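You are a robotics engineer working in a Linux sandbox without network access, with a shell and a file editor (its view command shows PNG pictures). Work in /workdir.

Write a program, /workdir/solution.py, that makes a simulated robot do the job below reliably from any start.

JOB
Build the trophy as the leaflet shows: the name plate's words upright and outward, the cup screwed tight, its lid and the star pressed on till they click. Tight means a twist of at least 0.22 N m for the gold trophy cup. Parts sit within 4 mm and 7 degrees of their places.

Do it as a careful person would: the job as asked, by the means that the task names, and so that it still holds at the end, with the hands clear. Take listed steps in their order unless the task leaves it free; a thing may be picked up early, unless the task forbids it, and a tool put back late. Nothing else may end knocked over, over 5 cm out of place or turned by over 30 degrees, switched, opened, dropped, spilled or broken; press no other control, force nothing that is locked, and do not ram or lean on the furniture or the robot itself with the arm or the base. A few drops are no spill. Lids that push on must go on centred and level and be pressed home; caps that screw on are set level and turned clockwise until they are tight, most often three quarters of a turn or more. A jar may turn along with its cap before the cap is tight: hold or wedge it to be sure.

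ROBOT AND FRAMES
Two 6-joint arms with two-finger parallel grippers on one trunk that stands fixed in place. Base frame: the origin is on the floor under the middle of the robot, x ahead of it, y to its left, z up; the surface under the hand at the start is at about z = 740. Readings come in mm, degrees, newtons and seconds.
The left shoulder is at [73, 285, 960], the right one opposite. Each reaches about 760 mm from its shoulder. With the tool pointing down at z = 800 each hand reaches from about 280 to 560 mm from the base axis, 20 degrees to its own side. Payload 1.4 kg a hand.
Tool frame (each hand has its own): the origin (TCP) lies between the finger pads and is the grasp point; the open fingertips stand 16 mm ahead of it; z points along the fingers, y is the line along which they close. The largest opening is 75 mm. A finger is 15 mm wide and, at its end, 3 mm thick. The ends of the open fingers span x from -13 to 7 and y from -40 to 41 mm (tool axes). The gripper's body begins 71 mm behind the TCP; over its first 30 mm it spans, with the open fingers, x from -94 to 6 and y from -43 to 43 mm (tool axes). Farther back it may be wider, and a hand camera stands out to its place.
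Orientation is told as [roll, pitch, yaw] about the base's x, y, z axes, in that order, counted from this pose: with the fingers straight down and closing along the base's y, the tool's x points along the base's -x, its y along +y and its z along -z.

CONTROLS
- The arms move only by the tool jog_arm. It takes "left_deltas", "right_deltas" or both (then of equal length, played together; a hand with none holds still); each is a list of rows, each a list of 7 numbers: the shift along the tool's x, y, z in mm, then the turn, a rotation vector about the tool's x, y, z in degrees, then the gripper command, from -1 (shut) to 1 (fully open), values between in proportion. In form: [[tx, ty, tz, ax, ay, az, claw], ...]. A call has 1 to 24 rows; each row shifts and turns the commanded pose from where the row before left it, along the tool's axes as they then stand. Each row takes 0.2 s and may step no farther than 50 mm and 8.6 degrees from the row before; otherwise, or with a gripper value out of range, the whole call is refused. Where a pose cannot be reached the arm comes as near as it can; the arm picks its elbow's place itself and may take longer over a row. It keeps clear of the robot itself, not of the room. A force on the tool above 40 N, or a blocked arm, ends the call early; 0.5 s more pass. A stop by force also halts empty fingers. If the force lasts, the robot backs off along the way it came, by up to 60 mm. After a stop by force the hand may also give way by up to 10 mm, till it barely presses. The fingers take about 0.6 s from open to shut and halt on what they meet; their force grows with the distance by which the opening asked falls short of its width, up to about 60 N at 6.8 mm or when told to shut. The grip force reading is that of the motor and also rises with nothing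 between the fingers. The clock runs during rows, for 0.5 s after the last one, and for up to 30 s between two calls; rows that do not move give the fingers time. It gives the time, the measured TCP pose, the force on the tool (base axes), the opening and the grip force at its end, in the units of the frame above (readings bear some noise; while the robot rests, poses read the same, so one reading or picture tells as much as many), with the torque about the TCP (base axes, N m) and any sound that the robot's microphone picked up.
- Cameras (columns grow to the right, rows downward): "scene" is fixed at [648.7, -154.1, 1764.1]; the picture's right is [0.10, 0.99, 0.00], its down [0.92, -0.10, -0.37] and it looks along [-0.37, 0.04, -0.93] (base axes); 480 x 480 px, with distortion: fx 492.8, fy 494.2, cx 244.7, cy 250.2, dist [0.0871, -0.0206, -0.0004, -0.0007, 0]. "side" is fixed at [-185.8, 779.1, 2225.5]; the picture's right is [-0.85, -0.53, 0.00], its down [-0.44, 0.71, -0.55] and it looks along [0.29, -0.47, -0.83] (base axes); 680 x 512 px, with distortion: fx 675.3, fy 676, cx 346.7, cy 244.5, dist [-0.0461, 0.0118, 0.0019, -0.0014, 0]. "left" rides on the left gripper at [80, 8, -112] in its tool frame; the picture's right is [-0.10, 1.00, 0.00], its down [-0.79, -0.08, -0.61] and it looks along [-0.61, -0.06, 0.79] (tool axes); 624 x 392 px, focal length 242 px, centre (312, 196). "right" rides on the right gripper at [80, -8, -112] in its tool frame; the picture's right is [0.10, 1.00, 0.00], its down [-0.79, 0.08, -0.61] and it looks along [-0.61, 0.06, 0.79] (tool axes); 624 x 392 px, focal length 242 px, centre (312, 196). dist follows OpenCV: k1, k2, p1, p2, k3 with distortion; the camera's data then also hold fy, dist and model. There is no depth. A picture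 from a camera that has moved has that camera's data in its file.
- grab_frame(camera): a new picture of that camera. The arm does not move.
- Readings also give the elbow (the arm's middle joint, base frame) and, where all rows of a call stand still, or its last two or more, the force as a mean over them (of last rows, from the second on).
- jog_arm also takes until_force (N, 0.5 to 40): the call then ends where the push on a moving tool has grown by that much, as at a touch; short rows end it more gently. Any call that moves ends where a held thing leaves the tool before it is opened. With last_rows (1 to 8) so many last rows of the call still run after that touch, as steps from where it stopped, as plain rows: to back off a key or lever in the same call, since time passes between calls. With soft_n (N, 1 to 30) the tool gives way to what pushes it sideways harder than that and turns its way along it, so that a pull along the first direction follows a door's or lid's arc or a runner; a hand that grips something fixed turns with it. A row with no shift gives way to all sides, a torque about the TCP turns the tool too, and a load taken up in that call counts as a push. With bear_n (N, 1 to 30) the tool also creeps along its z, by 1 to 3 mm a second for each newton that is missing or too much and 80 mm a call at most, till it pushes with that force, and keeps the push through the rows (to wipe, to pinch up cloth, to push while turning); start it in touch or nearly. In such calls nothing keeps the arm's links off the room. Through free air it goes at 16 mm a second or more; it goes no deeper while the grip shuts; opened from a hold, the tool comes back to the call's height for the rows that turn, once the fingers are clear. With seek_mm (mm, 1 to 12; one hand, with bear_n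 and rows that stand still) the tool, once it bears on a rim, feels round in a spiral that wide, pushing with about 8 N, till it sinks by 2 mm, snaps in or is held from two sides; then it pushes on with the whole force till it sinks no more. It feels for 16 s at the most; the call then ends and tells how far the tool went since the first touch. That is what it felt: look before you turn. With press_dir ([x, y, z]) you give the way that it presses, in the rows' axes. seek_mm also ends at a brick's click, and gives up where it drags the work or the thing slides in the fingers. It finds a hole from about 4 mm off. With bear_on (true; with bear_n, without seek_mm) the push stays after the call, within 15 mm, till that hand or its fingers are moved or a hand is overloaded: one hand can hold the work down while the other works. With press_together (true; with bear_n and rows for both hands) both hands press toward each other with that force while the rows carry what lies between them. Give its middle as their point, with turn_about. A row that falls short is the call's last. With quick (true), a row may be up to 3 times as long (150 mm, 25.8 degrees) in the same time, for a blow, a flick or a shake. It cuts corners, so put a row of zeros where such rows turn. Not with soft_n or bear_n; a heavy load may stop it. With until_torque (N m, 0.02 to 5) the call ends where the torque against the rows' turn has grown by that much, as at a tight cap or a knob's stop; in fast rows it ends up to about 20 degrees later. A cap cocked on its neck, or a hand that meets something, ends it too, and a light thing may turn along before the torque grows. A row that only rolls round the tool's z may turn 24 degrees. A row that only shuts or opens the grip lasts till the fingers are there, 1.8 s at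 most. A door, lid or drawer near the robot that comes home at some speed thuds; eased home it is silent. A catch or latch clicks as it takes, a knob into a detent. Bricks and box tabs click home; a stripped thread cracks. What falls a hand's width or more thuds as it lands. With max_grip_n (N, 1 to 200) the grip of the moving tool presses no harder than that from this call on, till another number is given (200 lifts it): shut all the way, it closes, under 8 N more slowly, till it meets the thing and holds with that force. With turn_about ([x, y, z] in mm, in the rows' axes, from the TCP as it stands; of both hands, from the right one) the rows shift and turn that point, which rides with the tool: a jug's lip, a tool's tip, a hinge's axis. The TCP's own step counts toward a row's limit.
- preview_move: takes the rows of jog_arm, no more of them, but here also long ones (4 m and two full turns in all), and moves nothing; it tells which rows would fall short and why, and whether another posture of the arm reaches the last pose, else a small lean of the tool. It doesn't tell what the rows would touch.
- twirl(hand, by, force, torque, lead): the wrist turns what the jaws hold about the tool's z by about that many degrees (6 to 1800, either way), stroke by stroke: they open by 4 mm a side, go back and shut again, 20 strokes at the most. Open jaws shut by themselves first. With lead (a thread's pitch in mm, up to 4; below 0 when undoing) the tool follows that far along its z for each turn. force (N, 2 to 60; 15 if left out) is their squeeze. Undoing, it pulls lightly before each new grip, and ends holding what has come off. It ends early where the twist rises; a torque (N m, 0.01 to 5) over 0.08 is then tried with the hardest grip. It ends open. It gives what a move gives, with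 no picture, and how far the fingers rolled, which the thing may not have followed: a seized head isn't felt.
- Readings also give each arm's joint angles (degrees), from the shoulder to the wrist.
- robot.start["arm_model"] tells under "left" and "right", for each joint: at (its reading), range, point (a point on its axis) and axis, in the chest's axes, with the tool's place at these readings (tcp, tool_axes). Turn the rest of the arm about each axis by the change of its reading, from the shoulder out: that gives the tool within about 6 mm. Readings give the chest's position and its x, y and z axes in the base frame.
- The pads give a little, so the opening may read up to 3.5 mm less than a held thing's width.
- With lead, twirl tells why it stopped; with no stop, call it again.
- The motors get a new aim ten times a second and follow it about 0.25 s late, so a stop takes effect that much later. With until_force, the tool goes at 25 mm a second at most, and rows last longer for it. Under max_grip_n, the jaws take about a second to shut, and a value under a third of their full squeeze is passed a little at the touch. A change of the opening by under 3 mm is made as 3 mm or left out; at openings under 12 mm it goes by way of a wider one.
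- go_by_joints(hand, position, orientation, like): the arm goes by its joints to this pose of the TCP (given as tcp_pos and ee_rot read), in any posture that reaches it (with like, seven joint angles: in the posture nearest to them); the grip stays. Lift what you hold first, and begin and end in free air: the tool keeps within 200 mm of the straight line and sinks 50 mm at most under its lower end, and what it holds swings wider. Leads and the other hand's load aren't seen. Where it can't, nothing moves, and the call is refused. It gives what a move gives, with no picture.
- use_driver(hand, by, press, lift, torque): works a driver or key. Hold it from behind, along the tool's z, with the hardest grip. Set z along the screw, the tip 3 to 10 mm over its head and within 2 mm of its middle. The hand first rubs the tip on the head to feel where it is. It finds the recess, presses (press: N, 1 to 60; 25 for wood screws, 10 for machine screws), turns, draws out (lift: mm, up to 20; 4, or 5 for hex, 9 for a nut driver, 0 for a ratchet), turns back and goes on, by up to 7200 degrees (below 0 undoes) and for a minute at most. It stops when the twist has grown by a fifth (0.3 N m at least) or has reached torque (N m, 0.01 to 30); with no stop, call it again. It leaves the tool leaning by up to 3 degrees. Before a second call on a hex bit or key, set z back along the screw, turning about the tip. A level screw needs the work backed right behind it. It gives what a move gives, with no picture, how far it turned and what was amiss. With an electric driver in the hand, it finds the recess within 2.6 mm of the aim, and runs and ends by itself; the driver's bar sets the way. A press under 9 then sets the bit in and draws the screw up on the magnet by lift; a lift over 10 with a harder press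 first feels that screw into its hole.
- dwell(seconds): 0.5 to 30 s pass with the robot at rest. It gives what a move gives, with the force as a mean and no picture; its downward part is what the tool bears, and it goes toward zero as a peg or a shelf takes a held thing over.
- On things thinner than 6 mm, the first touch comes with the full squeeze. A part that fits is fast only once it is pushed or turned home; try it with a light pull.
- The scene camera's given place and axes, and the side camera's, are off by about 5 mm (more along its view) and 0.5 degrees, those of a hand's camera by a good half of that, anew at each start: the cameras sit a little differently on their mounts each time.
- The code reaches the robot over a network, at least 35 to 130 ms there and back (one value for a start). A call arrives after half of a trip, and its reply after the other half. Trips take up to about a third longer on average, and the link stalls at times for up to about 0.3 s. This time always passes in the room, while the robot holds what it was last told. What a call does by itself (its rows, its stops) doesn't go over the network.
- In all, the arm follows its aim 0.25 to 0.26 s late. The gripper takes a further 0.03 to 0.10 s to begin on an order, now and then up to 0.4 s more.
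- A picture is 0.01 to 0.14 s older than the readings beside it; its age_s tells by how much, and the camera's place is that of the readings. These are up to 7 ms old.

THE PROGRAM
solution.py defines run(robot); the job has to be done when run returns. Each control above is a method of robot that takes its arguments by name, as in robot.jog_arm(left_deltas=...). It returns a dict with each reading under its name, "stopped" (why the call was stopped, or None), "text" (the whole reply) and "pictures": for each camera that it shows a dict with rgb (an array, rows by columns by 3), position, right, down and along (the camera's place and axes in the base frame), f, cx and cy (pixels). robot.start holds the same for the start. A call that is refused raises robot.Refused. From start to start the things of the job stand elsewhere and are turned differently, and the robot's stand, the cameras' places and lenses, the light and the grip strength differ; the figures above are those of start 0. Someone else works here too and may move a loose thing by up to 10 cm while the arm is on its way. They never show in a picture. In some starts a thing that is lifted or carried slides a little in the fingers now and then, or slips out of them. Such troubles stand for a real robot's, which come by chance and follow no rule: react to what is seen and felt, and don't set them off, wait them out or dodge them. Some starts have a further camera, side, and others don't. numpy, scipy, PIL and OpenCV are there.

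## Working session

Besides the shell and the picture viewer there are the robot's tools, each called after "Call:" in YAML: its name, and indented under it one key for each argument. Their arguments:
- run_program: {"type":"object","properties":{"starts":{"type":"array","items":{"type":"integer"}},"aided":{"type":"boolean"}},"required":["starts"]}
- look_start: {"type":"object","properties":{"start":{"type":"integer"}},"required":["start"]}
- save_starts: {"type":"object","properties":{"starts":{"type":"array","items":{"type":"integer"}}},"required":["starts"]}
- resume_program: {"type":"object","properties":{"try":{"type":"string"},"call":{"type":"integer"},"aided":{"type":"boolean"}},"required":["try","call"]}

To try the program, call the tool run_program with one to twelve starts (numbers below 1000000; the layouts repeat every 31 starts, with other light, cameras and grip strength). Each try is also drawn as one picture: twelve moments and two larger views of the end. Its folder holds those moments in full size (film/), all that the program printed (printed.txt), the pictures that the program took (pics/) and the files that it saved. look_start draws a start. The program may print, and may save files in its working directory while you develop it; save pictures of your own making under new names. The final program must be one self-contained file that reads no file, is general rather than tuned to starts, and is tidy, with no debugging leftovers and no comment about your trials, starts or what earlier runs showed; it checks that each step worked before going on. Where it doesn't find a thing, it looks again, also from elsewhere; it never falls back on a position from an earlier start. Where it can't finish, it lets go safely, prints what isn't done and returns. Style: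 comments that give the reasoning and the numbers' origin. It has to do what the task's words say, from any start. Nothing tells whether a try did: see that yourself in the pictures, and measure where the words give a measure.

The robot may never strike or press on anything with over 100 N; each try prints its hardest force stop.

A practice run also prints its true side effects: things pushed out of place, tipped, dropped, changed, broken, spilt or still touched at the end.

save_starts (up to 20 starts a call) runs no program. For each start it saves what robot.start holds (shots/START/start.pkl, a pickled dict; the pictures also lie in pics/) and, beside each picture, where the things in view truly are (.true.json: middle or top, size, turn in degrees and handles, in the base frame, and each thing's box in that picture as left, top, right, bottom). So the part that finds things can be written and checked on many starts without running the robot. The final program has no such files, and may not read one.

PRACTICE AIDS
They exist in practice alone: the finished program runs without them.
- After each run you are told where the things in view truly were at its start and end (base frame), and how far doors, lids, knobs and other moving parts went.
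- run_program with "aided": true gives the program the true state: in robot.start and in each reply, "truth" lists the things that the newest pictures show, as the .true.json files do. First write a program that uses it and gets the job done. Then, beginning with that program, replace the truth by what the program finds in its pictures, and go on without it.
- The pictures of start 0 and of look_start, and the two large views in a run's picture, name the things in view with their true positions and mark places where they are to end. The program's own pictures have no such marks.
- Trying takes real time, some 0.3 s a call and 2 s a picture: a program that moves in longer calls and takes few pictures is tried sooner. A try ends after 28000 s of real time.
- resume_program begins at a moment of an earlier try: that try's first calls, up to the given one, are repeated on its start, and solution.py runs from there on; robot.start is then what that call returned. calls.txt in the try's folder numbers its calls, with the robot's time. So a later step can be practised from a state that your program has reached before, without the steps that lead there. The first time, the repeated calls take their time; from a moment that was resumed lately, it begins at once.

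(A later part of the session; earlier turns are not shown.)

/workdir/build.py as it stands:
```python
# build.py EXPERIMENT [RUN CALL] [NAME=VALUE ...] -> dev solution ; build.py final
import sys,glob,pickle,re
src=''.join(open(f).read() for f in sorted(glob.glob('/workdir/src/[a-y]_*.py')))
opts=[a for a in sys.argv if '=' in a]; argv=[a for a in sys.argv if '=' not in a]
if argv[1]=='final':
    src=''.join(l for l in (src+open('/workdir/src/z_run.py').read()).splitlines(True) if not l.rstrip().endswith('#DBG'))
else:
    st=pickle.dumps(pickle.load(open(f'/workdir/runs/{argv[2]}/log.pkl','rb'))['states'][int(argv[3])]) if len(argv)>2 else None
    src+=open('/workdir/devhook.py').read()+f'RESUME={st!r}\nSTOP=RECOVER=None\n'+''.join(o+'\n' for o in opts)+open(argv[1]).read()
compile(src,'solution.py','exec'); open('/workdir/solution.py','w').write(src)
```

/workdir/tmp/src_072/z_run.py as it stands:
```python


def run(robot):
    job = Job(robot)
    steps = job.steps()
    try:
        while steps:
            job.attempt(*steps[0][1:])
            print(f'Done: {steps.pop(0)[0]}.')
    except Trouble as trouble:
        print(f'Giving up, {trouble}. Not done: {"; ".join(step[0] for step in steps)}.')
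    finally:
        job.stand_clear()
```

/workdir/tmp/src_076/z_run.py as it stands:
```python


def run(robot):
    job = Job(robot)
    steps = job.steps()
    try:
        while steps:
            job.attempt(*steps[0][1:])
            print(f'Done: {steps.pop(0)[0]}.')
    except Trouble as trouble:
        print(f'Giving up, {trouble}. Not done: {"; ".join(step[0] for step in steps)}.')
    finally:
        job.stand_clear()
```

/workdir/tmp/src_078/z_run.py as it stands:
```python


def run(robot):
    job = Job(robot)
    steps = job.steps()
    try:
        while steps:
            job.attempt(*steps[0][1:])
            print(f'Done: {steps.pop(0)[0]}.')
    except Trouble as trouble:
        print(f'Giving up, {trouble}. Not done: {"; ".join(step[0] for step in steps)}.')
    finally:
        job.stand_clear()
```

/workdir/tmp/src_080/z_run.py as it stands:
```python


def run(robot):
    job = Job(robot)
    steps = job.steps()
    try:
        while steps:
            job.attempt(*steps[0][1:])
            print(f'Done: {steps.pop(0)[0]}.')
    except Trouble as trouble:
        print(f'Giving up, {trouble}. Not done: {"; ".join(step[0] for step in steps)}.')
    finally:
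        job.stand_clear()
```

```bash
cd /workdir && cat dry.py | cut -c1-240
```

```text
# planning-only run of the job on synthetic layouts: python dry.py FROM TO [v]
from lab import *
import sys,traceback,io,contextlib
K=pickle.load(open('/workdir/tmp/kitstates.pkl','rb')); START=start(0)
TT={}
def tr(*a): pass
def mark(*a): pass
import lab; lab.__dict__.update(tr=tr,mark=mark,TT=TT,traceback=traceback,sys=sys)
Arm.motors=property(lambda s:getattr(s,'_q',np.zeros(6))); Arm.opening=property(lambda s:getattr(s,'_o',75.)); Arm.force=np.zeros(3)
def _follow(a,path,free=True,rest=1):
    b=a.job; P=np.vstack([a.q,path]); a._q=np.array(path[-1])
    c,r=b.room.body(a,P,a.opening); own=(b.room.own_gap(a,P,c)-r)[:,:-8].min()
    # bulky parts only (fingers are meant to touch)
    g=(np.minimum(np.where((r==26)&(not free or 'withdraw'==traceback.extract_stack()[-3].name),b.room.gap(c,('rod',)),b.room.gap(c)),c[...,2]-TABLE)-r)[:,r>0].min()
    who=traceback.extract_stack()[-3].name+'<'+traceback.extract_stack()[-4].name
    if own<b.own[0]: b.own=(round(float(own)),b.now,who)
    if g<b.gap[0]: b.gap=(round(float(g)),b.now,who)
Arm.follow=_follow; Arm.send=lambda *a,**k:None
def _resync(a): a.push=np.zeros(3)
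Arm.resync=_resync
_open=Arm.open
def _o(a,w): _open(a,w); a._o=float(min(w,75))
Arm.open=_o
def _shut(a,n): a.claw=-1; a._o=a.width=a.job.want; return a.width
Arm.shut=_shut
Arm.read=lambda a,k:np.array([0,0,.5*(a.job.turned>1600)])
class Dry(Job):
    own=gap=(99,); now=''; want=54.5
    def observe(s,arm): return None
    def locate(s,arm,name):
        if name=='plate' and s.fell: s.fell=False; s.note('plate',shift(*s.poses['plate'][:2,3],TABLE)@turn(Z,s.rng.uniform(0,360))@resting('plate')); raise Trouble('fell flat')
        return s.poses[name]
    fell=False
    def set_down(s,arm,target):
        s.fell=arm.held=='plate' and target[2,2]>.9; Job.set_down(s,arm,target)
    def close_on(s,arm,name,grip,pose,goal): s.want=grip.width-.8; Job.close_on(s,arm,name,grip,pose,goal); s.want=54.5
    def read_plate(s,arm): return 1 if not s.words else s.words.pop(0)
    words=[]
    def sight_held_out(s,t,g): return g
    def seated(s,*a): return True
    def read_heading(s,arm): s.park(arm.other); s.views.append(len(list(s.circle_round(arm,place(s.poses['base'])))))
    def find_hole(s,arm,entry): s.present(arm,entry); return entry
    def slot_plate(s,arm,seat,side):
        corner=np.array([31.,1,0]); pose=lambda o,bk,up,dip=6,lead=2:seat@shift(o,bk,up)@about(corner,turn(Z,lead)@turn(Y,dip)@turn(X,1.5))
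        s.lead(arm,pose(-2.5,-4,22),pose(-2.5,2.5,22),pose(5,1.5,14.5),pose(0,1,8,2,-1.5),seat); return True
    def press_home(s,arm,name): s.clicked.add(name)
    def take_stock(s): pass
    def screw_cup(s):
        Job.screw_cup(s); s.note('base',shift(*s.rng.normal(0,6,2),0)@s.poses['base']@turn(Z,-s.rng.uniform(10,90)))
    def face_arm(s):
        def take(arm,base,tool): s.q0=arm; s.t0=None; c=Job.take_cup(s,arm,base,tool); s.t0=arm.pose; return c
        def let(arm,top):
            if getattr(s,'t0',None) is not None: s.note('base',s.poses['base']@turn(Z,rotvec(arm.pose@inverse(s.t0))[2])); s.t0=None
            Job.let_go(s,arm,top)
        s.take_cup,s.let_go=take,let
        try: Job.face_arm(s)
        finally: del s.take_cup,s.let_go
    def plan(s,name,*a,**k): return Job.plan(s,name,*a,**k)
def make(seed):
    rng=np.random.default_rng(seed); st=K[seed%31]; b=Dry(FakeRobot(START)); b.rng=rng; b.views=[]
    b.room.walls,b.room.boards,b.room.table=st['maps']
    for a,d in zip(b.arms,st['arms']):
        a.job=b; a.rig.errors=d['errors']; a.rig.mount=d['mount']; a._q=a.rig.joints(facing(a.side, polar(a.side, 22*a.side, 270, 1070), 25))
    if seed<31:
        for n,p in st['poses'].items(): b.note(n,p)
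        return b
    P=np.array([carry(T,MODELS[n].middle) for n,T in st['poses'].items() if n!='plate']); hull=cv2.convexHull(P[:,:2].astype(np.float32))
    def free(p,r): return b.room.lookup(b.room.table,p).min()>r and b.room.gap(p).min()>r
    for k in range(9999):
        T=shift(*rng.normal(0,40,2),0)@st['poses']['stand']@turn(Z,rng.normal(0,15))
        if free(carry(T,[[x,0,0] for x in (-55,0,55)]),30) and T[0,3]<700: break
    b.enter({'rack':T})
    for k in range(9999):
        T=shift(*rng.normal(0,55,2),0)@st['poses']['base']@turn(Z,rng.uniform(0,360))
        if free(place(T),80) and 225<T[0,3]<630: break
    b.note('base',T)
    for n in rng.permutation(list(KIT[2:])):
        for k in range(99999):
            p=np.r_[rng.uniform(210,710),rng.uniform(-500,440),TABLE]
            if cv2.pointPolygonTest(hull,(float(p[0]),float(p[1])),True)>-25-k/200 and free(p,47): break
        b.note(str(n),shift(p)@turn(Z,rng.uniform(0,360))@resting(str(n)))
    return b
def go(b):
    try:
        for what,*step in b.steps()[1:]:
            b.now=what.split()[0]; b.attempt(*step)
        b.now='end'; b.stand_clear(); return 'ok'
    except Trouble as t: return f'FAIL at {what}'
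    except Exception: return 'CRASH '+'>'.join(f.name for f in traceback.extract_tb(sys.exc_info()[2])[2:])+repr(sys.exc_info()[1])
if __name__=='__main__':
    for seed in range(int(sys.argv[1]),int(sys.argv[2])):
        b=make(seed); t=time.time(); out=io.StringIO()
        with contextlib.redirect_stdout(out): res=go(b)
        L=out.getvalue().split('\n')
        if len(sys.argv)>3: print('\n'.join(l for l in L if not l.startswith('    ')))
        mis=[l[8:70] for l in L if l.startswith('Mishap')]
        br=max([(float(l.split()[3]),l.split()[1]) for l in L if l.startswith('  bring')],default=0)
        print(seed,res,f'{time.time()-t:.0f}s moves',sum(l.startswith('  move') for l in L),'worst',br,'own',b.own,'gap',b.gap,'views',min(b.views,default=9),sorted(set(mis)),flush=True)
```

```bash
cd /workdir && python build.py final && cp solution.py tmp/final_084.py && rm -rf tmp/src_084 && cp -r src tmp/src_084 && wc -l solution.py && grep -n "DBG\|tr(self\|mark(" solution.py | head; awk 'length>120' solution.py | wc -l; python -m pyflakes solution.py 2>&1 | head
```

```text
2546 solution.py
879:        self.reply = getattr(self.robot, control)(**arguments)
0
python3.13: No module named pyflakes
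```

Call:
run_program:
  starts: [6000,6001,6002,6003,6004,6005,6006,6007,6008,6009,6010,6011]

```text
start 6000: the program ran to its end; ended at 1081 s after 609 calls; force stops 0; side effects: none; picture: runs/084_start6000/film.png
truly, at the start (base frame, mm): trophy base middle [477.0, 128.0, 824.0], turned -156.0 degrees; silver name plate middle [653.0, 97.0, 763.0], turned -85.0 degrees; white marble drum middle [557.0, -145.0, 749.0], turned 118.0 degrees; gold column dish middle [647.0, -239.0, 746.0], turned -113.0 degrees; blue column middle [434.0, -69.0, 775.0], turned 155.0 degrees; silver column top middle [356.0, -50.0, 748.0], turned 136.0 degrees; gold cup stem middle [539.0, -72.0, 754.0], turned -162.0 degrees; gold trophy cup middle [343.0, -408.0, 769.0], turned 51.0 degrees; gold cup lid middle [440.0, -358.0, 755.0], turned 145.0 degrees; red star middle [323.0, 29.0, 746.0], turned -142.0 degrees; parts stand middle [656.0, 72.0, 747.0], turned -85.0 degrees
truly, at the end (base frame, mm): trophy base middle [352.0, -181.0, 824.0], turned 113.0 degrees; silver name plate middle [393.0, -162.0, 764.0], turned 113.0 degrees; white marble drum middle [350.0, -181.0, 779.0], turned 22.0 degrees; gold column dish middle [350.0, -182.0, 794.0], turned 167.0 degrees; blue column middle [350.0, -181.0, 827.0], turned 53.0 degrees; silver column top middle [350.0, -181.0, 864.0], turned 17.0 degrees; gold cup stem middle [350.0, -181.0, 885.0], turned 72.0 degrees; gold trophy cup middle [350.0, -182.0, 928.0], turned 158.0 degrees; gold cup lid middle [350.0, -182.0, 967.0], turned -177.0 degrees; red star middle [350.0, -182.0, 998.0], turned -64.0 degrees
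Done: kit found.
Done: name plate put in.
Done: drum put on.
Done: dish put on.
Done: column put on.
Done: top put on.
Done: stem put on.
Done: cup put on.
Done: cup screwed tight.
Done: lid pressed on.
Done: star pressed on.

start 6001: the program ran to its end; ended at 1308 s after 718 calls; force stops 0; side effects: none; picture: runs/084_start6001/film.png
truly, at the start (base frame, mm): trophy base middle [387.0, 1.0, 824.0], turned 148.0 degrees; silver name plate middle [560.0, 271.0, 763.0], turned -89.0 degrees; white marble drum middle [405.0, 115.0, 749.0], turned 3.0 degrees; gold column dish middle [525.0, -67.0, 746.0], turned 88.0 degrees; blue column middle [415.0, 233.0, 775.0], turned 74.0 degrees; silver column top middle [541.0, -202.0, 748.0], turned -116.0 degrees; gold cup stem middle [616.0, 64.0, 754.0], turned -27.0 degrees; gold trophy cup middle [510.0, 38.0, 769.0], turned 5.0 degrees; gold cup lid middle [437.0, -269.0, 755.0], turned 121.0 degrees; red star middle [356.0, 412.0, 746.0], turned -122.0 degrees; parts stand middle [560.0, 246.0, 747.0], turned -89.0 degrees; leaflet middle [772.0, 100.0, 873.0], turned -89.0 degrees
truly, at the end (base frame, mm): trophy base middle [308.0, -151.0, 824.0], turned 123.0 degrees; silver name plate middle [345.0, -127.0, 764.0], turned 123.0 degrees; white marble drum middle [306.0, -153.0, 779.0], turned -100.0 degrees; gold column dish middle [306.0, -152.0, 794.0], turned -1.0 degrees; blue column middle [306.0, -153.0, 827.0], turned -78.0 degrees; silver column top middle [306.0, -153.0, 863.0], turned 179.0 degrees; gold cup stem middle [306.0, -153.0, 885.0], turned -180.0 degrees; gold trophy cup middle [306.0, -153.0, 928.0], turned 57.0 degrees; gold cup lid middle [306.0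, -153.0, 966.0], turned 145.0 degrees; red star middle [306.0, -153.0, 998.0], turned -56.0 degrees; parts stand middle [559.0, 246.0, 747.0], turned -89.0 degrees
Done: kit found.
Mishap: the base is not where it was.
Done: name plate put in.
Done: drum put on.
Done: dish put on.
Done: column put on.
Done: top put on.
Done: stem put on.
Done: cup put on.
Done: cup screwed tight.
Done: lid pressed on.
Done: star pressed on.

start 6002: the program ran to its end; ended at 1288 s after 737 calls; force stops 0; side effects: none; picture: runs/084_start6002/film.png
truly, at the start (base frame, mm): trophy base middle [495.0, -37.0, 824.0], turned -39.0 degrees; silver name plate middle [570.0, 187.0, 763.0], turned -112.0 degrees; white marble drum middle [435.0, 226.0, 749.0], turned -83.0 degrees; gold column dish middle [309.0, -208.0, 746.0], turned -158.0 degrees; blue column middle [372.0, 302.0, 775.0], turned 83.0 degrees; silver column top middle [320.0, -96.0, 748.0], turned -124.0 degrees; gold cup stem middle [275.0, 34.0, 754.0], turned 49.0 degrees; gold trophy cup middle [618.0, -105.0, 769.0], turned 59.0 degrees; gold cup lid middle [485.0, -309.0, 755.0], turned -164.0 degrees; red star middle [464.0, 343.0, 746.0], turned -39.0 degrees; parts stand middle [561.0, 164.0, 747.0], turned -112.0 degrees
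truly, at the end (base frame, mm): trophy base middle [312.0, 147.0, 824.0], turned 67.0 degrees; silver name plate middle [352.0, 131.0, 764.0], turned 67.0 degrees; white marble drum middle [310.0, 148.0, 779.0], turned 112.0 degrees; gold column dish middle [310.0, 148.0, 794.0], turned 87.0 degrees; blue column middle [310.0, 149.0, 827.0], turned -95.0 degrees; silver column top middle [310.0, 149.0, 864.0], turned 115.0 degrees; gold cup stem middle [309.0, 148.0, 885.0], turned -91.0 degrees; gold trophy cup middle [309.0, 148.0, 928.0], turned -163.0 degrees; gold cup lid middle [309.0, 148.0, 966.0], turned -94.0 degrees; red star middle [309.0, 148.0, 998.0], turned -114.0 degrees
Done: kit found.
Done: name plate put in.
Mishap: the left arm stopped: stopped in row 8 (left hand): the held thing left the tool; the commanded pose is now the measured one.
Done: drum put on.
Done: dish put on.
Done: column put on.
Done: top put on.
Done: stem put on.
Mishap: the cup is not where it was.
Done: cup put on.
Done: cup screwed tight.
Done: lid pressed on.
Done: star pressed on.

start 6003: the program ran to its end; ended at 1079 s after 619 calls; force stops 0; side effects: none; picture: runs/084_start6003/film.png
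truly, at the start (base frame, mm): trophy base middle [541.0, -21.0, 824.0], turned 174.0 degrees; silver name plate middle [424.0, 173.0, 763.0], turned -91.0 degrees; white marble drum middle [323.0, 227.0, 749.0], turned -77.0 degrees; gold column dish middle [376.0, -356.0, 746.0], turned 170.0 degrees; blue column middle [483.0, 314.0, 775.0], turned -27.0 degrees; silver column top middle [383.0, -248.0, 748.0], turned 180.0 degrees; gold cup stem middle [378.0, -31.0, 754.0], turned 2.0 degrees; gold trophy cup middle [407.0, -163.0, 769.0], turned -78.0 degrees; gold cup lid middle [502.0, -208.0, 755.0], turned 26.0 degrees; red star middle [440.0, 7.0, 746.0], turned -171.0 degrees; parts stand middle [424.0, 148.0, 747.0], turned -91.0 degrees; leaflet middle [735.0, -112.0, 873.0], turned -94.0 degrees
truly, at the end (base frame, mm): trophy base middle [277.0, -136.0, 824.0], turned 153.0 degrees; silver name plate middle [296.0, -97.0, 764.0], turned 153.0 degrees; white marble drum middle [275.0, -139.0, 779.0], turned -133.0 degrees; gold column dish middle [275.0, -138.0, 794.0], turned -172.0 degrees; blue column middle [275.0, -139.0, 827.0], turned -143.0 degrees; silver column top middle [275.0, -139.0, 864.0], turned -178.0 degrees; gold trophy cup middle [275.0, -139.0, 929.0], turned -141.0 degrees; gold cup lid middle [275.0, -139.0, 967.0], turned 60.0 degrees; red star middle [275.0, -139.0, 999.0], turned -26.0 degrees; parts stand middle [423.0, 150.0, 747.0], turned -91.0 degrees
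Done: kit found.
Done: name plate put in.
Done: drum put on.
Done: dish put on.
Done: column put on.
Done: top put on.
Done: stem put on.
Done: cup put on.
Done: cup screwed tight.
Done: lid pressed on.
Done: star pressed on.

start 6004: the program ran to its end; ended at 1528 s after 782 calls; force stops 0; side effects: none; picture: runs/084_start6004/film.png
truly, at the start (base frame, mm): trophy base middle [410.0, -79.0, 824.0], turned -96.0 degrees; silver name plate middle [623.0, 91.0, 763.0], turned -97.0 degrees; white marble drum middle [544.0, 210.0, 749.0], turned 159.0 degrees; gold column dish middle [548.0, -315.0, 746.0], turned -60.0 degrees; blue column middle [537.0, -49.0, 775.0], turned 159.0 degrees; silver column top middle [432.0, -342.0, 748.0], turned 148.0 degrees; gold cup stem middle [541.0, 39.0, 754.0], turned 3.0 degrees; gold trophy cup middle [598.0, -461.0, 769.0], turned 111.0 degrees; gold cup lid middle [497.0, -197.0, 755.0], turned -87.0 degrees; red star middle [636.0, -95.0, 746.0], turned -34.0 degrees; parts stand middle [621.0, 66.0, 747.0], turned -97.0 degrees
truly, at the end (base frame, mm): trophy base middle [331.0, -258.0, 824.0], turned 101.0 degrees; silver name plate middle [375.0, -249.0, 764.0], turned 101.0 degrees; white marble drum middle [329.0, -258.0, 779.0], turned -25.0 degrees; gold column dish middle [329.0, -258.0, 794.0], turned 177.0 degrees; blue column middle [329.0, -258.0, 827.0], turned 5.0 degrees; silver column top middle [329.0, -259.0, 864.0], turned 24.0 degrees; gold cup stem middle [329.0, -259.0, 886.0], turned -149.0 degrees; gold trophy cup middle [328.0, -258.0, 928.0], turned -130.0 degrees; gold cup lid middle [328.0, -258.0, 967.0], turned -68.0 degrees; red star middle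 [690.0, 11.0, 746.0], turned -35.0 degrees
Done: kit found.
Done: name plate put in.
Done: drum put on.
Done: dish put on.
Done: column put on.
Done: top put on.
Done: stem put on.
Done: cup put on.
Done: cup screwed tight.
Done: lid pressed on.
Mishap: the right arm stopped: stopped in row 12 (right hand): the held thing left the tool; the commanded pose is now the measured one.
Mishap: the fingers did not close on the star as they should.
Mishap: the right arm stopped: stopped in row 1 (right hand): the held thing left the tool; the commanded pose is now the measured one.
Mishap: there is no way to move the star.
Mishap: there is no way to move the star.
Mishap: there is no way to move the star.
Mishap: there is no way to move the star.
Mishap: there is no way to move the star.
Giving up, too many mishaps. Not done: star pressed on.

start 6005: the program ran to its end; ended at 1305 s after 737 calls; force stops 0; side effects: none; picture: runs/084_start6005/film.png
truly, at the start (base frame, mm): trophy base middle [458.0, 76.0, 824.0], turned 112.0 degrees; silver name plate middle [676.0, -111.0, 763.0], turned -173.0 degrees; white marble drum middle [410.0, -73.0, 749.0], turned 65.0 degrees; gold column dish middle [275.0, -71.0, 746.0], turned -26.0 degrees; blue column middle [507.0, -245.0, 775.0], turned -147.0 degrees; silver column top middle [384.0, -412.0, 748.0], turned 143.0 degrees; gold cup stem middle [621.0, 100.0, 754.0], turned 3.0 degrees; gold trophy cup middle [251.0, -291.0, 769.0], turned 34.0 degrees; gold cup lid middle [348.0, -243.0, 755.0], turned -144.0 degrees; red star middle [555.0, -30.0, 746.0], turned -126.0 degrees; parts stand middle [651.0, -115.0, 747.0], turned -173.0 degrees; leaflet middle [635.0, -409.0, 873.0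], turned -136.0 degrees
truly, at the end (base frame, mm): trophy base middle [267.0, -485.0, 824.0], turned 56.0 degrees; silver name plate middle [304.0, -511.0, 764.0], turned 56.0 degrees; white marble drum middle [265.0, -484.0, 779.0], turned -84.0 degrees; gold column dish middle [264.0, -484.0, 794.0], turned 160.0 degrees; blue column middle [264.0, -484.0, 827.0], turned 85.0 degrees; silver column top middle [264.0, -483.0, 864.0], turned 29.0 degrees; gold cup stem middle [264.0, -484.0, 885.0], turned 169.0 degrees; gold trophy cup middle [265.0, -483.0, 928.0], turned 20.0 degrees; gold cup lid middle [265.0, -483.0, 967.0], turned 169.0 degrees; red star middle [265.0, -483.0, 998.0], turned -123.0 degrees; leaflet middle [635.0, -409.0, 873.0], turned -136.0 degrees
Done: kit found.
Done: name plate put in.
Done: drum put on.
Done: dish put on.
Done: column put on.
Done: top put on.
Done: stem put on.
Done: cup put on.
Done: cup screwed tight.
Done: lid pressed on.
Done: star pressed on.

start 6006: the program ran to its end; ended at 1375 s after 758 calls; force stops 0; side effects: none; picture: runs/084_start6006/film.png
truly, at the start (base frame, mm): trophy base middle [436.0, -9.0, 824.0], turned 46.0 degrees; silver name plate middle [514.0, 200.0, 763.0], turned -92.0 degrees; white marble drum middle [402.0, 153.0, 749.0], turned -134.0 degrees; gold column dish middle [633.0, -56.0, 746.0], turned -81.0 degrees; blue column middle [477.0, 299.0, 775.0], turned -23.0 degrees; silver column top middle [437.0, -230.0, 748.0], turned 62.0 degrees; gold cup stem middle [320.0, 197.0, 754.0], turned -7.0 degrees; gold trophy cup middle [306.0, -91.0, 769.0], turned 157.0 degrees; gold cup lid middle [392.0, -403.0, 755.0], turned 2.0 degrees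; red star middle [617.0, -195.0, 746.0], turned -93.0 degrees; parts stand middle [513.0, 175.0, 747.0], turned -92.0 degrees
truly, at the end (base frame, mm): trophy base middle [305.0, 50.0, 824.0], turned 52.0 degrees; silver name plate middle [340.0, 22.0, 764.0], turned 52.0 degrees; white marble drum middle [303.0, 51.0, 779.0], turned 38.0 degrees; gold column dish middle [303.0, 51.0, 794.0], turned 106.0 degrees; blue column middle [303.0, 51.0, 827.0], turned 133.0 degrees; silver column top middle [303.0, 51.0, 864.0], turned -90.0 degrees; gold cup stem middle [303.0, 51.0, 885.0], turned 154.0 degrees; gold trophy cup middle [303.0, 51.0, 928.0], turned 162.0 degrees; gold cup lid middle [303.0, 51.0, 966.0], turned 59.0 degrees; red star middle [303.0, 51.0, 998.0], turned -127.0 degrees; parts stand middle [511.0, 176.0, 747.0], turned -92.0 degrees
Done: kit found.
Mishap: the left arm stopped: stopped in row 12 (left hand): the held thing left the tool; the commanded pose is now the measured one.
Done: name plate put in.
Done: drum put on.
Done: dish put on.
Done: column put on.
Done: top put on.
Done: stem put on.
Done: cup put on.
Done: cup screwed tight.
Done: lid pressed on.
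Mishap: the fingers did not close on the star as they should.
Done: star pressed on.

start 6007: the program ran to its end; ended at 1257 s after 710 calls; force stops 0; side effects: none; picture: runs/084_start6007/film.png
truly, at the start (base frame, mm): trophy base middle [494.0, -16.0, 824.0], turned -119.0 degrees; silver name plate middle [566.0, 164.0, 763.0], turned -93.0 degrees; white marble drum middle [471.0, 122.0, 749.0], turned 126.0 degrees; gold column dish middle [372.0, -61.0, 746.0], turned -44.0 degrees; blue column middle [408.0, 228.0, 775.0], turned -96.0 degrees; silver column top middle [493.0, -284.0, 748.0], turned 34.0 degrees; gold cup stem middle [459.0, 315.0, 754.0], turned 39.0 degrees; gold trophy cup middle [619.0, -77.0, 769.0], turned 119.0 degrees; gold cup lid middle [516.0, -190.0, 755.0], turned 84.0 degrees; red star middle [345.0, -161.0, 746.0], turned 46.0 degrees; parts stand middle [565.0, 139.0, 747.0], turned -93.0 degrees
truly, at the end (base frame, mm): trophy base middle [363.0, -364.0, 824.0], turned 79.0 degrees; silver name plate middle [405.0, -372.0, 764.0], turned 79.0 degrees; white marble drum middle [359.0, -364.0, 779.0], turned -55.0 degrees; gold column dish middle [360.0, -364.0, 794.0], turned 152.0 degrees; blue column middle [360.0, -364.0, 827.0], turned 53.0 degrees; silver column top middle [360.0, -364.0, 864.0], turned -104.0 degrees; gold cup stem middle [359.0, -364.0, 885.0], turned 166.0 degrees; gold trophy cup middle [360.0, -363.0, 928.0], turned 119.0 degrees; gold cup lid middle [360.0, -363.0, 966.0], turned 59.0 degrees; red star middle [360.0, -363.0, 998.0], turned -100.0 degrees
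Done: kit found.
Done: name plate put in.
Done: drum put on.
Done: dish put on.
Done: column put on.
Done: top put on.
Done: stem put on.
Done: cup put on.
Done: cup screwed tight.
Done: lid pressed on.
Done: star pressed on.

start 6008: the program ran to its end; ended at 1400 s after 748 calls; force stops 0; side effects: none; picture: runs/084_start6008/film.png
truly, at the start (base frame, mm): trophy base middle [405.0, 18.0, 824.0], turned 56.0 degrees; silver name plate middle [599.0, 149.0, 763.0], turned -88.0 degrees; white marble drum middle [523.0, 87.0, 749.0], turned -87.0 degrees; gold column dish middle [414.0, -143.0, 746.0], turned -51.0 degrees; blue column middle [473.0, 342.0, 775.0], turned -118.0 degrees; silver column top middle [503.0, -221.0, 748.0], turned 16.0 degrees; gold cup stem middle [399.0, 211.0, 754.0], turned 32.0 degrees; gold trophy cup middle [573.0, -99.0, 769.0], turned 56.0 degrees; gold cup lid middle [614.0, -351.0, 755.0], turned 50.0 degrees; red star middle [343.0, 313.0, 746.0], turned -8.0 degrees; parts stand middle [601.0, 125.0, 747.0], turned -88.0 degrees
truly, at the end (base frame, mm): trophy base middle [326.0, 106.0, 824.0], turned 55.0 degrees; silver name plate middle [362.0, 81.0, 764.0], turned 55.0 degrees; white marble drum middle [324.0, 107.0, 779.0], turned 85.0 degrees; gold column dish middle [324.0, 107.0, 794.0], turned 170.0 degrees; blue column middle [324.0, 107.0, 827.0], turned 53.0 degrees; silver column top middle [324.0, 108.0, 864.0], turned -101.0 degrees; gold cup stem middle [324.0, 108.0, 885.0], turned 88.0 degrees; gold trophy cup middle [324.0, 107.0, 928.0], turned 118.0 degrees; gold cup lid middle [324.0, 107.0, 967.0], turned 105.0 degrees; red star middle [324.0, 107.0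, 998.0], turned -127.0 degrees
Done: kit found.
Mishap: the base is not where it was.
Done: name plate put in.
Done: drum put on.
Done: dish put on.
Done: column put on.
Done: top put on.
Done: stem put on.
Done: cup put on.
Done: cup screwed tight.
Done: lid pressed on.
Done: star pressed on.

start 6009: the program ran to its end; ended at 1261 s after 722 calls; force stops 0; side effects: none; picture: runs/084_start6009/film.png
truly, at the start (base frame, mm): trophy base middle [504.0, 24.0, 824.0], turned 69.0 degrees; silver name plate middle [643.0, 153.0, 763.0], turned -86.0 degrees; white marble drum middle [627.0, -74.0, 749.0], turned 137.0 degrees; gold column dish middle [588.0, -285.0, 746.0], turned 134.0 degrees; blue column middle [458.0, 239.0, 775.0], turned 123.0 degrees; silver column top middle [497.0, -308.0, 748.0], turned -97.0 degrees; gold cup stem middle [420.0, 165.0, 754.0], turned 101.0 degrees; gold trophy cup middle [501.0, -166.0, 769.0], turned 90.0 degrees; gold cup lid middle [371.0, -176.0, 755.0], turned 12.0 degrees; red star middle [430.0, -86.0, 746.0], turned -98.0 degrees; parts stand middle [645.0, 128.0, 747.0], turned -86.0 degrees
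truly, at the end (base frame, mm): trophy base middle [358.0, -392.0, 824.0], turned 93.0 degrees; silver name plate middle [403.0, -390.0, 764.0], turned 93.0 degrees; white marble drum middle [356.0, -392.0, 779.0], turned 60.0 degrees; gold column dish middle [356.0, -392.0, 794.0], turned 62.0 degrees; blue column middle [356.0, -392.0, 827.0], turned -29.0 degrees; silver column top middle [356.0, -393.0, 864.0], turned -177.0 degrees; gold cup stem middle [356.0, -393.0, 885.0], turned -74.0 degrees; gold trophy cup middle [356.0, -393.0, 928.0], turned 165.0 degrees; gold cup lid middle [356.0, -393.0, 967.0], turned -34.0 degrees; red star middle [356.0, -393.0, 998.0], turned -87.0 degrees
Done: kit found.
Done: name plate put in.
Done: drum put on.
Done: dish put on.
Done: column put on.
Done: top put on.
Done: stem put on.
Done: cup put on.
Done: cup screwed tight.
Done: lid pressed on.
Done: star pressed on.

start 6010: the program ran to its end; ended at 1302 s after 734 calls; force stops 0; side effects: none; picture: runs/084_start6010/film.png
truly, at the start (base frame, mm): trophy base middle [433.0, -155.0, 824.0], turned 10.0 degrees; silver name plate middle [610.0, 102.0, 763.0], turned -69.0 degrees; white marble drum middle [495.0, 13.0, 749.0], turned 94.0 degrees; gold column dish middle [571.0, -337.0, 746.0], turned -9.0 degrees; blue column middle [528.0, 127.0, 775.0], turned -143.0 degrees; silver column top middle [438.0, -399.0, 748.0], turned -147.0 degrees; gold cup stem middle [540.0, 248.0, 754.0], turned -47.0 degrees; gold trophy cup middle [565.0, -95.0, 769.0], turned -162.0 degrees; gold cup lid middle [624.0, -229.0, 755.0], turned -148.0 degrees; red star middle [663.0, -103.0, 746.0], turned -80.0 degrees; parts stand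 middle [620.0, 79.0, 747.0], turned -69.0 degrees
truly, at the end (base frame, mm): trophy base middle [374.0, -141.0, 824.0], turned 123.0 degrees; silver name plate middle [411.0, -117.0, 764.0], turned 123.0 degrees; white marble drum middle [372.0, -143.0, 779.0], turned 6.0 degrees; gold column dish middle [372.0, -143.0, 794.0], turned -38.0 degrees; blue column middle [372.0, -144.0, 827.0], turned 79.0 degrees; silver column top middle [372.0, -144.0, 863.0], turned 164.0 degrees; gold cup stem middle [372.0, -144.0, 885.0], turned 150.0 degrees; gold trophy cup middle [372.0, -143.0, 928.0], turned -103.0 degrees; gold cup lid middle [372.0, -143.0, 966.0], turned -129.0 degrees; red star middle [372.0, -143.0, 998.0], turned -55.0 degrees
Done: kit found.
Done: name plate put in.
Done: drum put on.
Done: dish put on.
Done: column put on.
Done: top put on.
Done: stem put on.
Done: cup put on.
Done: cup screwed tight.
Done: lid pressed on.
Done: star pressed on.

start 6011: the program ran to its end; ended at 1205 s after 652 calls; force stops 0; side effects: none; picture: runs/084_start6011/film.png
truly, at the start (base frame, mm): trophy base middle [315.0, -37.0, 824.0], turned 121.0 degrees; silver name plate middle [422.0, 302.0, 763.0], turned -94.0 degrees; white marble drum middle [324.0, 248.0, 749.0], turned -131.0 degrees; gold column dish middle [438.0, -2.0, 746.0], turned 20.0 degrees; blue column middle [517.0, -40.0, 775.0], turned -9.0 degrees; silver column top middle [281.0, -193.0, 748.0], turned -50.0 degrees; gold cup stem middle [229.0, 289.0, 754.0], turned -172.0 degrees; gold trophy cup middle [516.0, -236.0, 769.0], turned 80.0 degrees; gold cup lid middle [326.0, -282.0, 755.0], turned 169.0 degrees; red star middle [388.0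, -157.0, 746.0], turned -100.0 degrees; parts stand middle [420.0, 277.0, 747.0], turned -94.0 degrees; leaflet middle [728.0, 22.0, 873.0], turned -94.0 degrees
truly, at the end (base frame, mm): trophy base middle [269.0, 70.0, 824.0], turned 55.0 degrees; silver name plate middle [305.0, 44.0, 764.0], turned 55.0 degrees; white marble drum middle [267.0, 72.0, 779.0], turned 58.0 degrees; gold column dish middle [266.0, 71.0, 794.0], turned -138.0 degrees; blue column middle [267.0, 71.0, 827.0], turned -172.0 degrees; silver column top middle [267.0, 71.0, 864.0], turned 178.0 degrees; gold cup stem middle [267.0, 71.0, 885.0], turned 48.0 degrees; gold trophy cup middle [267.0, 71.0, 928.0], turned 146.0 degrees; gold cup lid middle [267.0, 71.0, 967.0], turned -163.0 degrees; red star middle [267.0, 71.0, 998.0], turned -127.0 degrees; parts stand middle [419.0, 277.0, 747.0], turned -94.0 degrees
Done: kit found.
Done: name plate put in.
Done: drum put on.
Done: dish put on.
Done: column put on.
Done: top put on.
Done: stem put on.
Done: cup put on.
Done: cup screwed tight.
Done: lid pressed on.
Done: star pressed on.
```

View /workdir/runs/084_start6004/film.png

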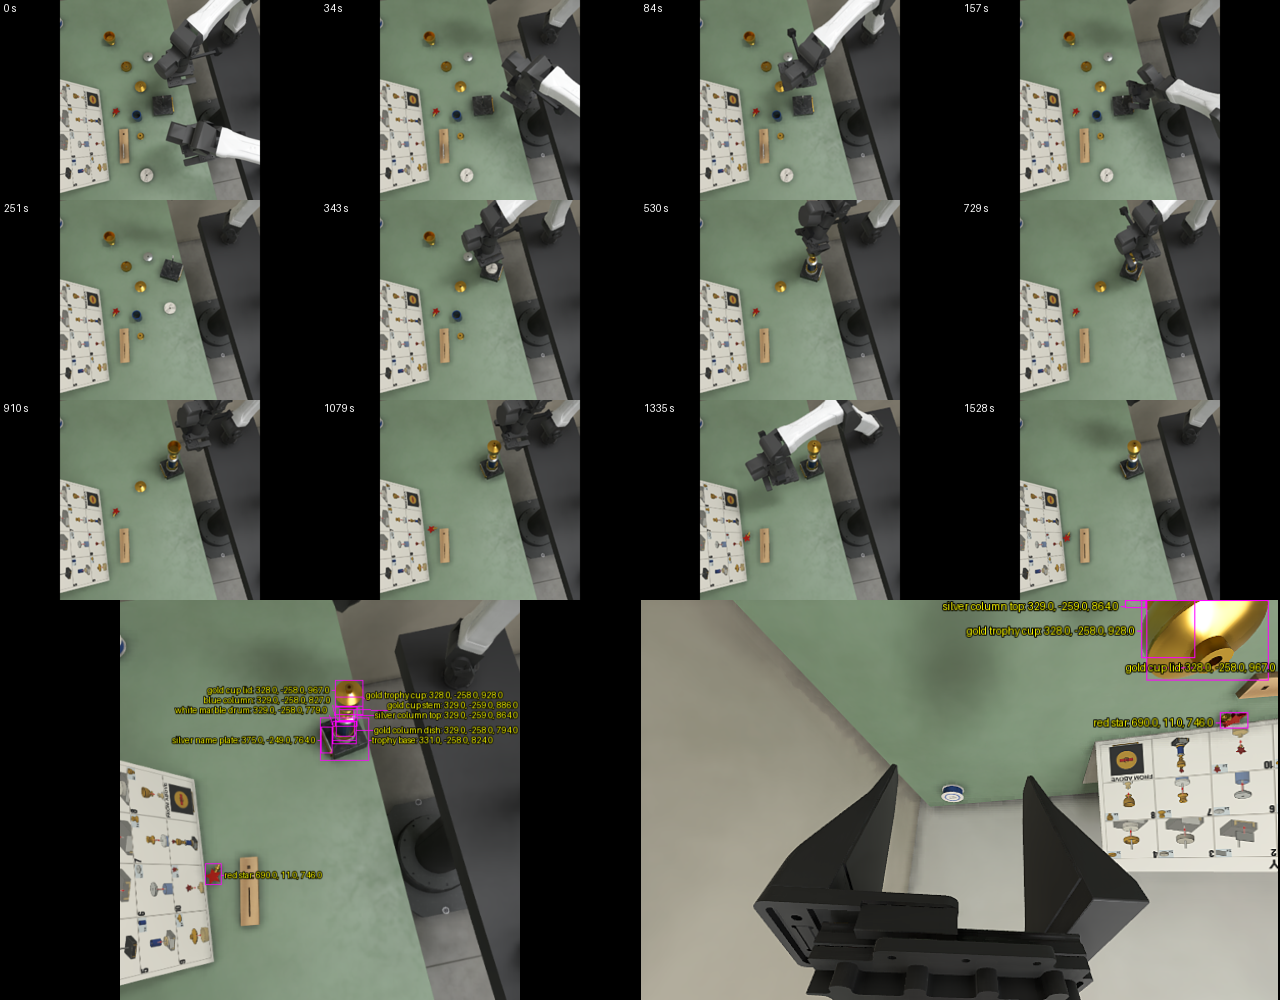

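```bash
cd /workdir; cat src/a_geo.py | sed -n 60,155p; cat src/c_parts.py
```

```text
def inverse(T):
    return np.linalg.inv(T)


def place(T):
    return T[..., :3, 3]


def carry(T, points):
    return np.asarray(points, float) @ T[:3, :3].T + place(T)


def about(point, T):
    """The rotation T, made about the given point."""
    return shift(point) @ T @ shift(-np.asarray(point))


def at(point, T):
    """The orientation of T, put at the given point."""
    T = T.copy()
    T[:3, 3] = point
    return T


def between(A, B, part):
    """The pose that part of the way from A to B."""
    return at(place(A) + part * (place(B) - place(A)), twist(part * rotvec(B @ inverse(A))) @ A)


def heading(vector):
    return np.degrees(np.arctan2(vector[1], vector[0]))


def angle(u, v):
    return np.degrees(np.arctan2(norm(np.cross(u, v)), np.dot(u, v)))


def aligning(u, v):
    """The least rotation that brings direction u onto direction v."""
    axis = np.cross(u, v)
    return twist(axis / max(norm(axis), 1e-12) * angle(u, v))


def wrap(degrees, period=360):
    return (degrees + period / 2) % period - period / 2


# ---------------------------------------------------------------------------------------------
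# The arms' kinematics in closed form. Link lengths and joint ranges are those of
# robot.start["arm_model"], less its third joint, which is locked; the elbow is kept 8 degrees
# short of straight. side is 1 (left) or -1.
# ---------------------------------------------------------------------------------------------

RANGES = np.array([[-148, 173], [-88, 118], [22, 175], [-88, 88], [2, 178], [-118, 118]], float)
UPPER_ARM, FOREARM, WRIST_DROP = 264.0, np.array([245.0, 0, 60]), 74.0
WRIST_TO_TCP = np.array([-44.0, 0, -166.3])


def shoulder(side):
    return np.array([60.0, 300.0 * side, 960.0])


def chain(side, q):
    """Tool pose, joint places and joint axes for joint angles q (any leading shape)."""
    q = np.moveaxis(np.asarray(q, float), -1, 0)
    links = [(shoulder(side), -side * Z, q[0]), (20 * X, Y, q[1]), (UPPER_ARM * Z, Y, q[2] - 90),
             (FOREARM, Y, q[3] - 90), (-WRIST_DROP * Z, side * X, q[4] - 90), (0 * Z, side * Z, q[5])]
    T, places, axes = np.eye(4), [], []
    for offset, axis, degrees in links:
        T = T @ shift(offset) @ turn(axis, degrees)
        places.append(place(T))
        axes.append(T[..., :3, :3] @ axis)
    return T @ shift(WRIST_TO_TCP) @ DOWN, np.stack(places, -2), np.stack(axes, -2)


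def solve_joints(side, T):
    """Elbow-up joint angles for tool poses T (any leading shape); NaN where it is too far."""
    flange = T @ DOWN @ shift(-WRIST_TO_TCP)
    x, y, z = np.moveaxis(place(flange) - shoulder(side), -1, 0)
    azimuth = np.degrees(np.arctan2(y, x))
    M = turn(Z, -azimuth) @ flange
    pitch = np.arctan2(M[..., 0, 2], M[..., 2, 2])
    swing = np.degrees(np.arcsin(np.clip(-M[..., 1, 2], -1, 1)))
    roll = np.degrees(np.arctan2(M[..., 1, 0], M[..., 1, 1]))
    out, up = np.hypot(x, y) - 20 + WRIST_DROP * np.sin(pitch), z + WRIST_DROP * np.cos(pitch)
    span, a, b = np.hypot(out, up), UPPER_ARM, norm(FOREARM)
    with np.errstate(invalid='ignore'):
        lean = np.degrees(np.arctan2(out, up) - np.arccos((a * a + span ** 2 - b * b) / (2 * a * span)))
        bend = np.degrees(np.arccos((span ** 2 - a * a - b * b) / (2 * a * b))) + heading(FOREARM[::2])
    return np.stack([-side * azimuth, lean, bend, np.degrees(pitch) - lean - bend + 180,
                     90 + side * swing, side * roll], -1)


def leeway(q):
    """Degrees left to the nearest joint limit; very negative where there is no solution."""
    return np.nan_to_num(np.minimum(q - RANGES[:, 0], RANGES[:, 1] - q).min(-1), nan=-999)


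# ---------------------------------------------------------------------------------------------
# The kit and the gripper, as measured in close-up pictures. A part's origin is the middle of
# its underside, with z up as it stands in the finished trophy.
# ---------------------------------------------------------------------------------------------

BORE = 3.15                                     # radius of the holes that go over the 6 mm rod
ROD_TIP = 169.0                                 # above the table
THREAD = 4.5                                    # the cup's way down its thread: turns, and mm
PLATE_IN_STAND = shift(-25, 0, 4)
STAR_MIDDLE = 30.0                              # above the peg's end


def through(height):
    return [(BORE, 0), (BORE, height)]


def star_outline(tip, notch):
    return [carry(turn(Z, 36 * k), [0, notch if k % 2 else tip, 0])[:2] for k in range(10)]


MODELS = {
    'base': Model(box(GREY, (-44.7, 44.7), (-44.7, 44.7), (1.5, 30)),
                  Lathe(GREY, [(3, 30), (3, ROD_TIP)], flank=0.5),
                  box(GOLD, (-35.5, 35.5), (-50, -45), (3, 5), 0.4),
                  box(GOLD, (-35.5, -28), (-50, -45), (5, 23), 0.4),
                  box(GOLD, (28, 35.5), (-50, -45), (5, 23), 0.4)),
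    'plate': Model(box(GREY, (-31, 31), (-1, 1), (0, 38))),
    'stand': Model(box(GOLD, (-75, 75), (-20, 20), (0, 14)), box(GREY, (49, 55), (-3, 3), (14, 14.2))),
    'drum': Model(Lathe(GREY, [(27.85, 0), (27.85, 18)], through(18), [(27.85, 18), (BORE, 18)])),
    'dish': Model(Lathe(GOLD, [(26, 0), (26.8, 2), (26.8, 6), (24.6, 12)], through(2.3) + [(21.8, 2.31), (21.8, 12)],
                        [(24.6, 12), (21.8, 12), (21.8, 2.31), (BORE, 2.3)], 0.3)),
    'column': Model(Lathe(BLUE, [(19.55, 0), (19.55, 70)], [(16.8, 0), (16.8, 70)], [(19.55, 70), (16.8, 70)])),
    'top': Model(Lathe(GREY, [(14.9, 0), (16.5, 1.7), (16.5, 6), (23.85, 6.01), (23.85, 13.5), (18, 16)], through(16),
                       [(23.85, 13.5), (BORE, 16)], 0.5)),
    'stem': Model(Lathe(GOLD, [(16, 0), (16, 3.7), (9, 9), (9, 24), (12, 28)], through(28),
                        [(16, 3.7), (12, 28), (BORE, 28)], 0.5)),
    'cup': Model(Lathe(GOLD, [(14.2, 0), (14.2, 2.5), (7, 8), (7, 14), (19.7, 22), (24, 30), (26.5, 42), (27.6, 58)],
                       [(19.5, 32.5), (24.1, 58)], [(14.2, 2.5), (27.6, 58), (24.1, 58), (19.5, 32.5)], 0.3)),
    'lid': Model(Lathe(GOLD, [(23, 0), (23, 6), (28, 6.01), (28, 8.8), (7.9, 18.5), (7.9, 30)], [(3.2, 20), (3.2, 30)],
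                       [(28, 8.8), (7.9, 18.5), (7.9, 30), (3.2, 30)], 0.5)),
    'star': Model((Prism(RED, star_outline(19, 9.3), -3, 3), shift(0, 0, STAR_MIDDLE) @ turn(X, 90)),
                  Lathe(GOLD, [(2.5, 0), (2.5, 8), (7, 8.01), (7, 11), (3.4, 11.01), (3.4, 21)], (),
                        [(7, 8.01), (7, 11)], 0.7)),
}
MODELS['rack'] = MODELS['stand'] + MODELS['plate'].moved(PLATE_IN_STAND)
# Lying down, the star rests on its collar and its top point, which tips it by 5.5 degrees.
STAR_LYING = shift(0, STAR_MIDDLE, 7.9) @ turn(X, 95.5)


# The tilts at which a part that has fallen comes to rest, as measured. Drum and column are alike at both ends.
TILTS = {'drum': [90], 'dish': [180], 'column': [90], 'top': [180], 'stem': [99, 180], 'cup': [66, 180], 'lid': [134]}


def resting(name):
    """A part's pose as it is laid out on the table; the plate's, once it is out of its stand."""
    return {'star': STAR_LYING, 'plate': shift(0, -19, 1) @ turn(X, -90)}.get(name, np.eye(4))


def toppled(name):
    """A part's other poses on the table, with its middle over the origin."""
    model = MODELS[name]
    return [shift(-carry(T, model.middle)[0], 0, -carry(T, model.points)[:, 2].min()) @ T
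            for T in turn(Y, np.array(TILTS.get(name, ())))]


FINGER = [(-55.7, -51.9, 10.6, 21.4), (-13.6, -25.9, 8.4, 6.5), (3.9, -14.5, 7.8, 3.9), (15.6, -3.4, 7.7, 1.6)]
PALM = Model(box(GREY, (-94, 13), (-62, 62), (-100, -55), 0))
MOUNTS = {1: shift(80, 7.85, -111.1) @ twist([-28.43, -31.37, 91.75]),      # hand cameras in the tool frame
          -1: shift(80, -7.85, -112.2) @ twist([-30.56, -27.71, 81.08])}


def fingers(opening, grown=0.0):
    finger, pad = Finger(FINGER, grown), shift(0, opening / 2 - grown / 2, 0)
    return Model((finger, pad), (finger, np.diag([1.0, -1, 1, 1]) @ pad))
```

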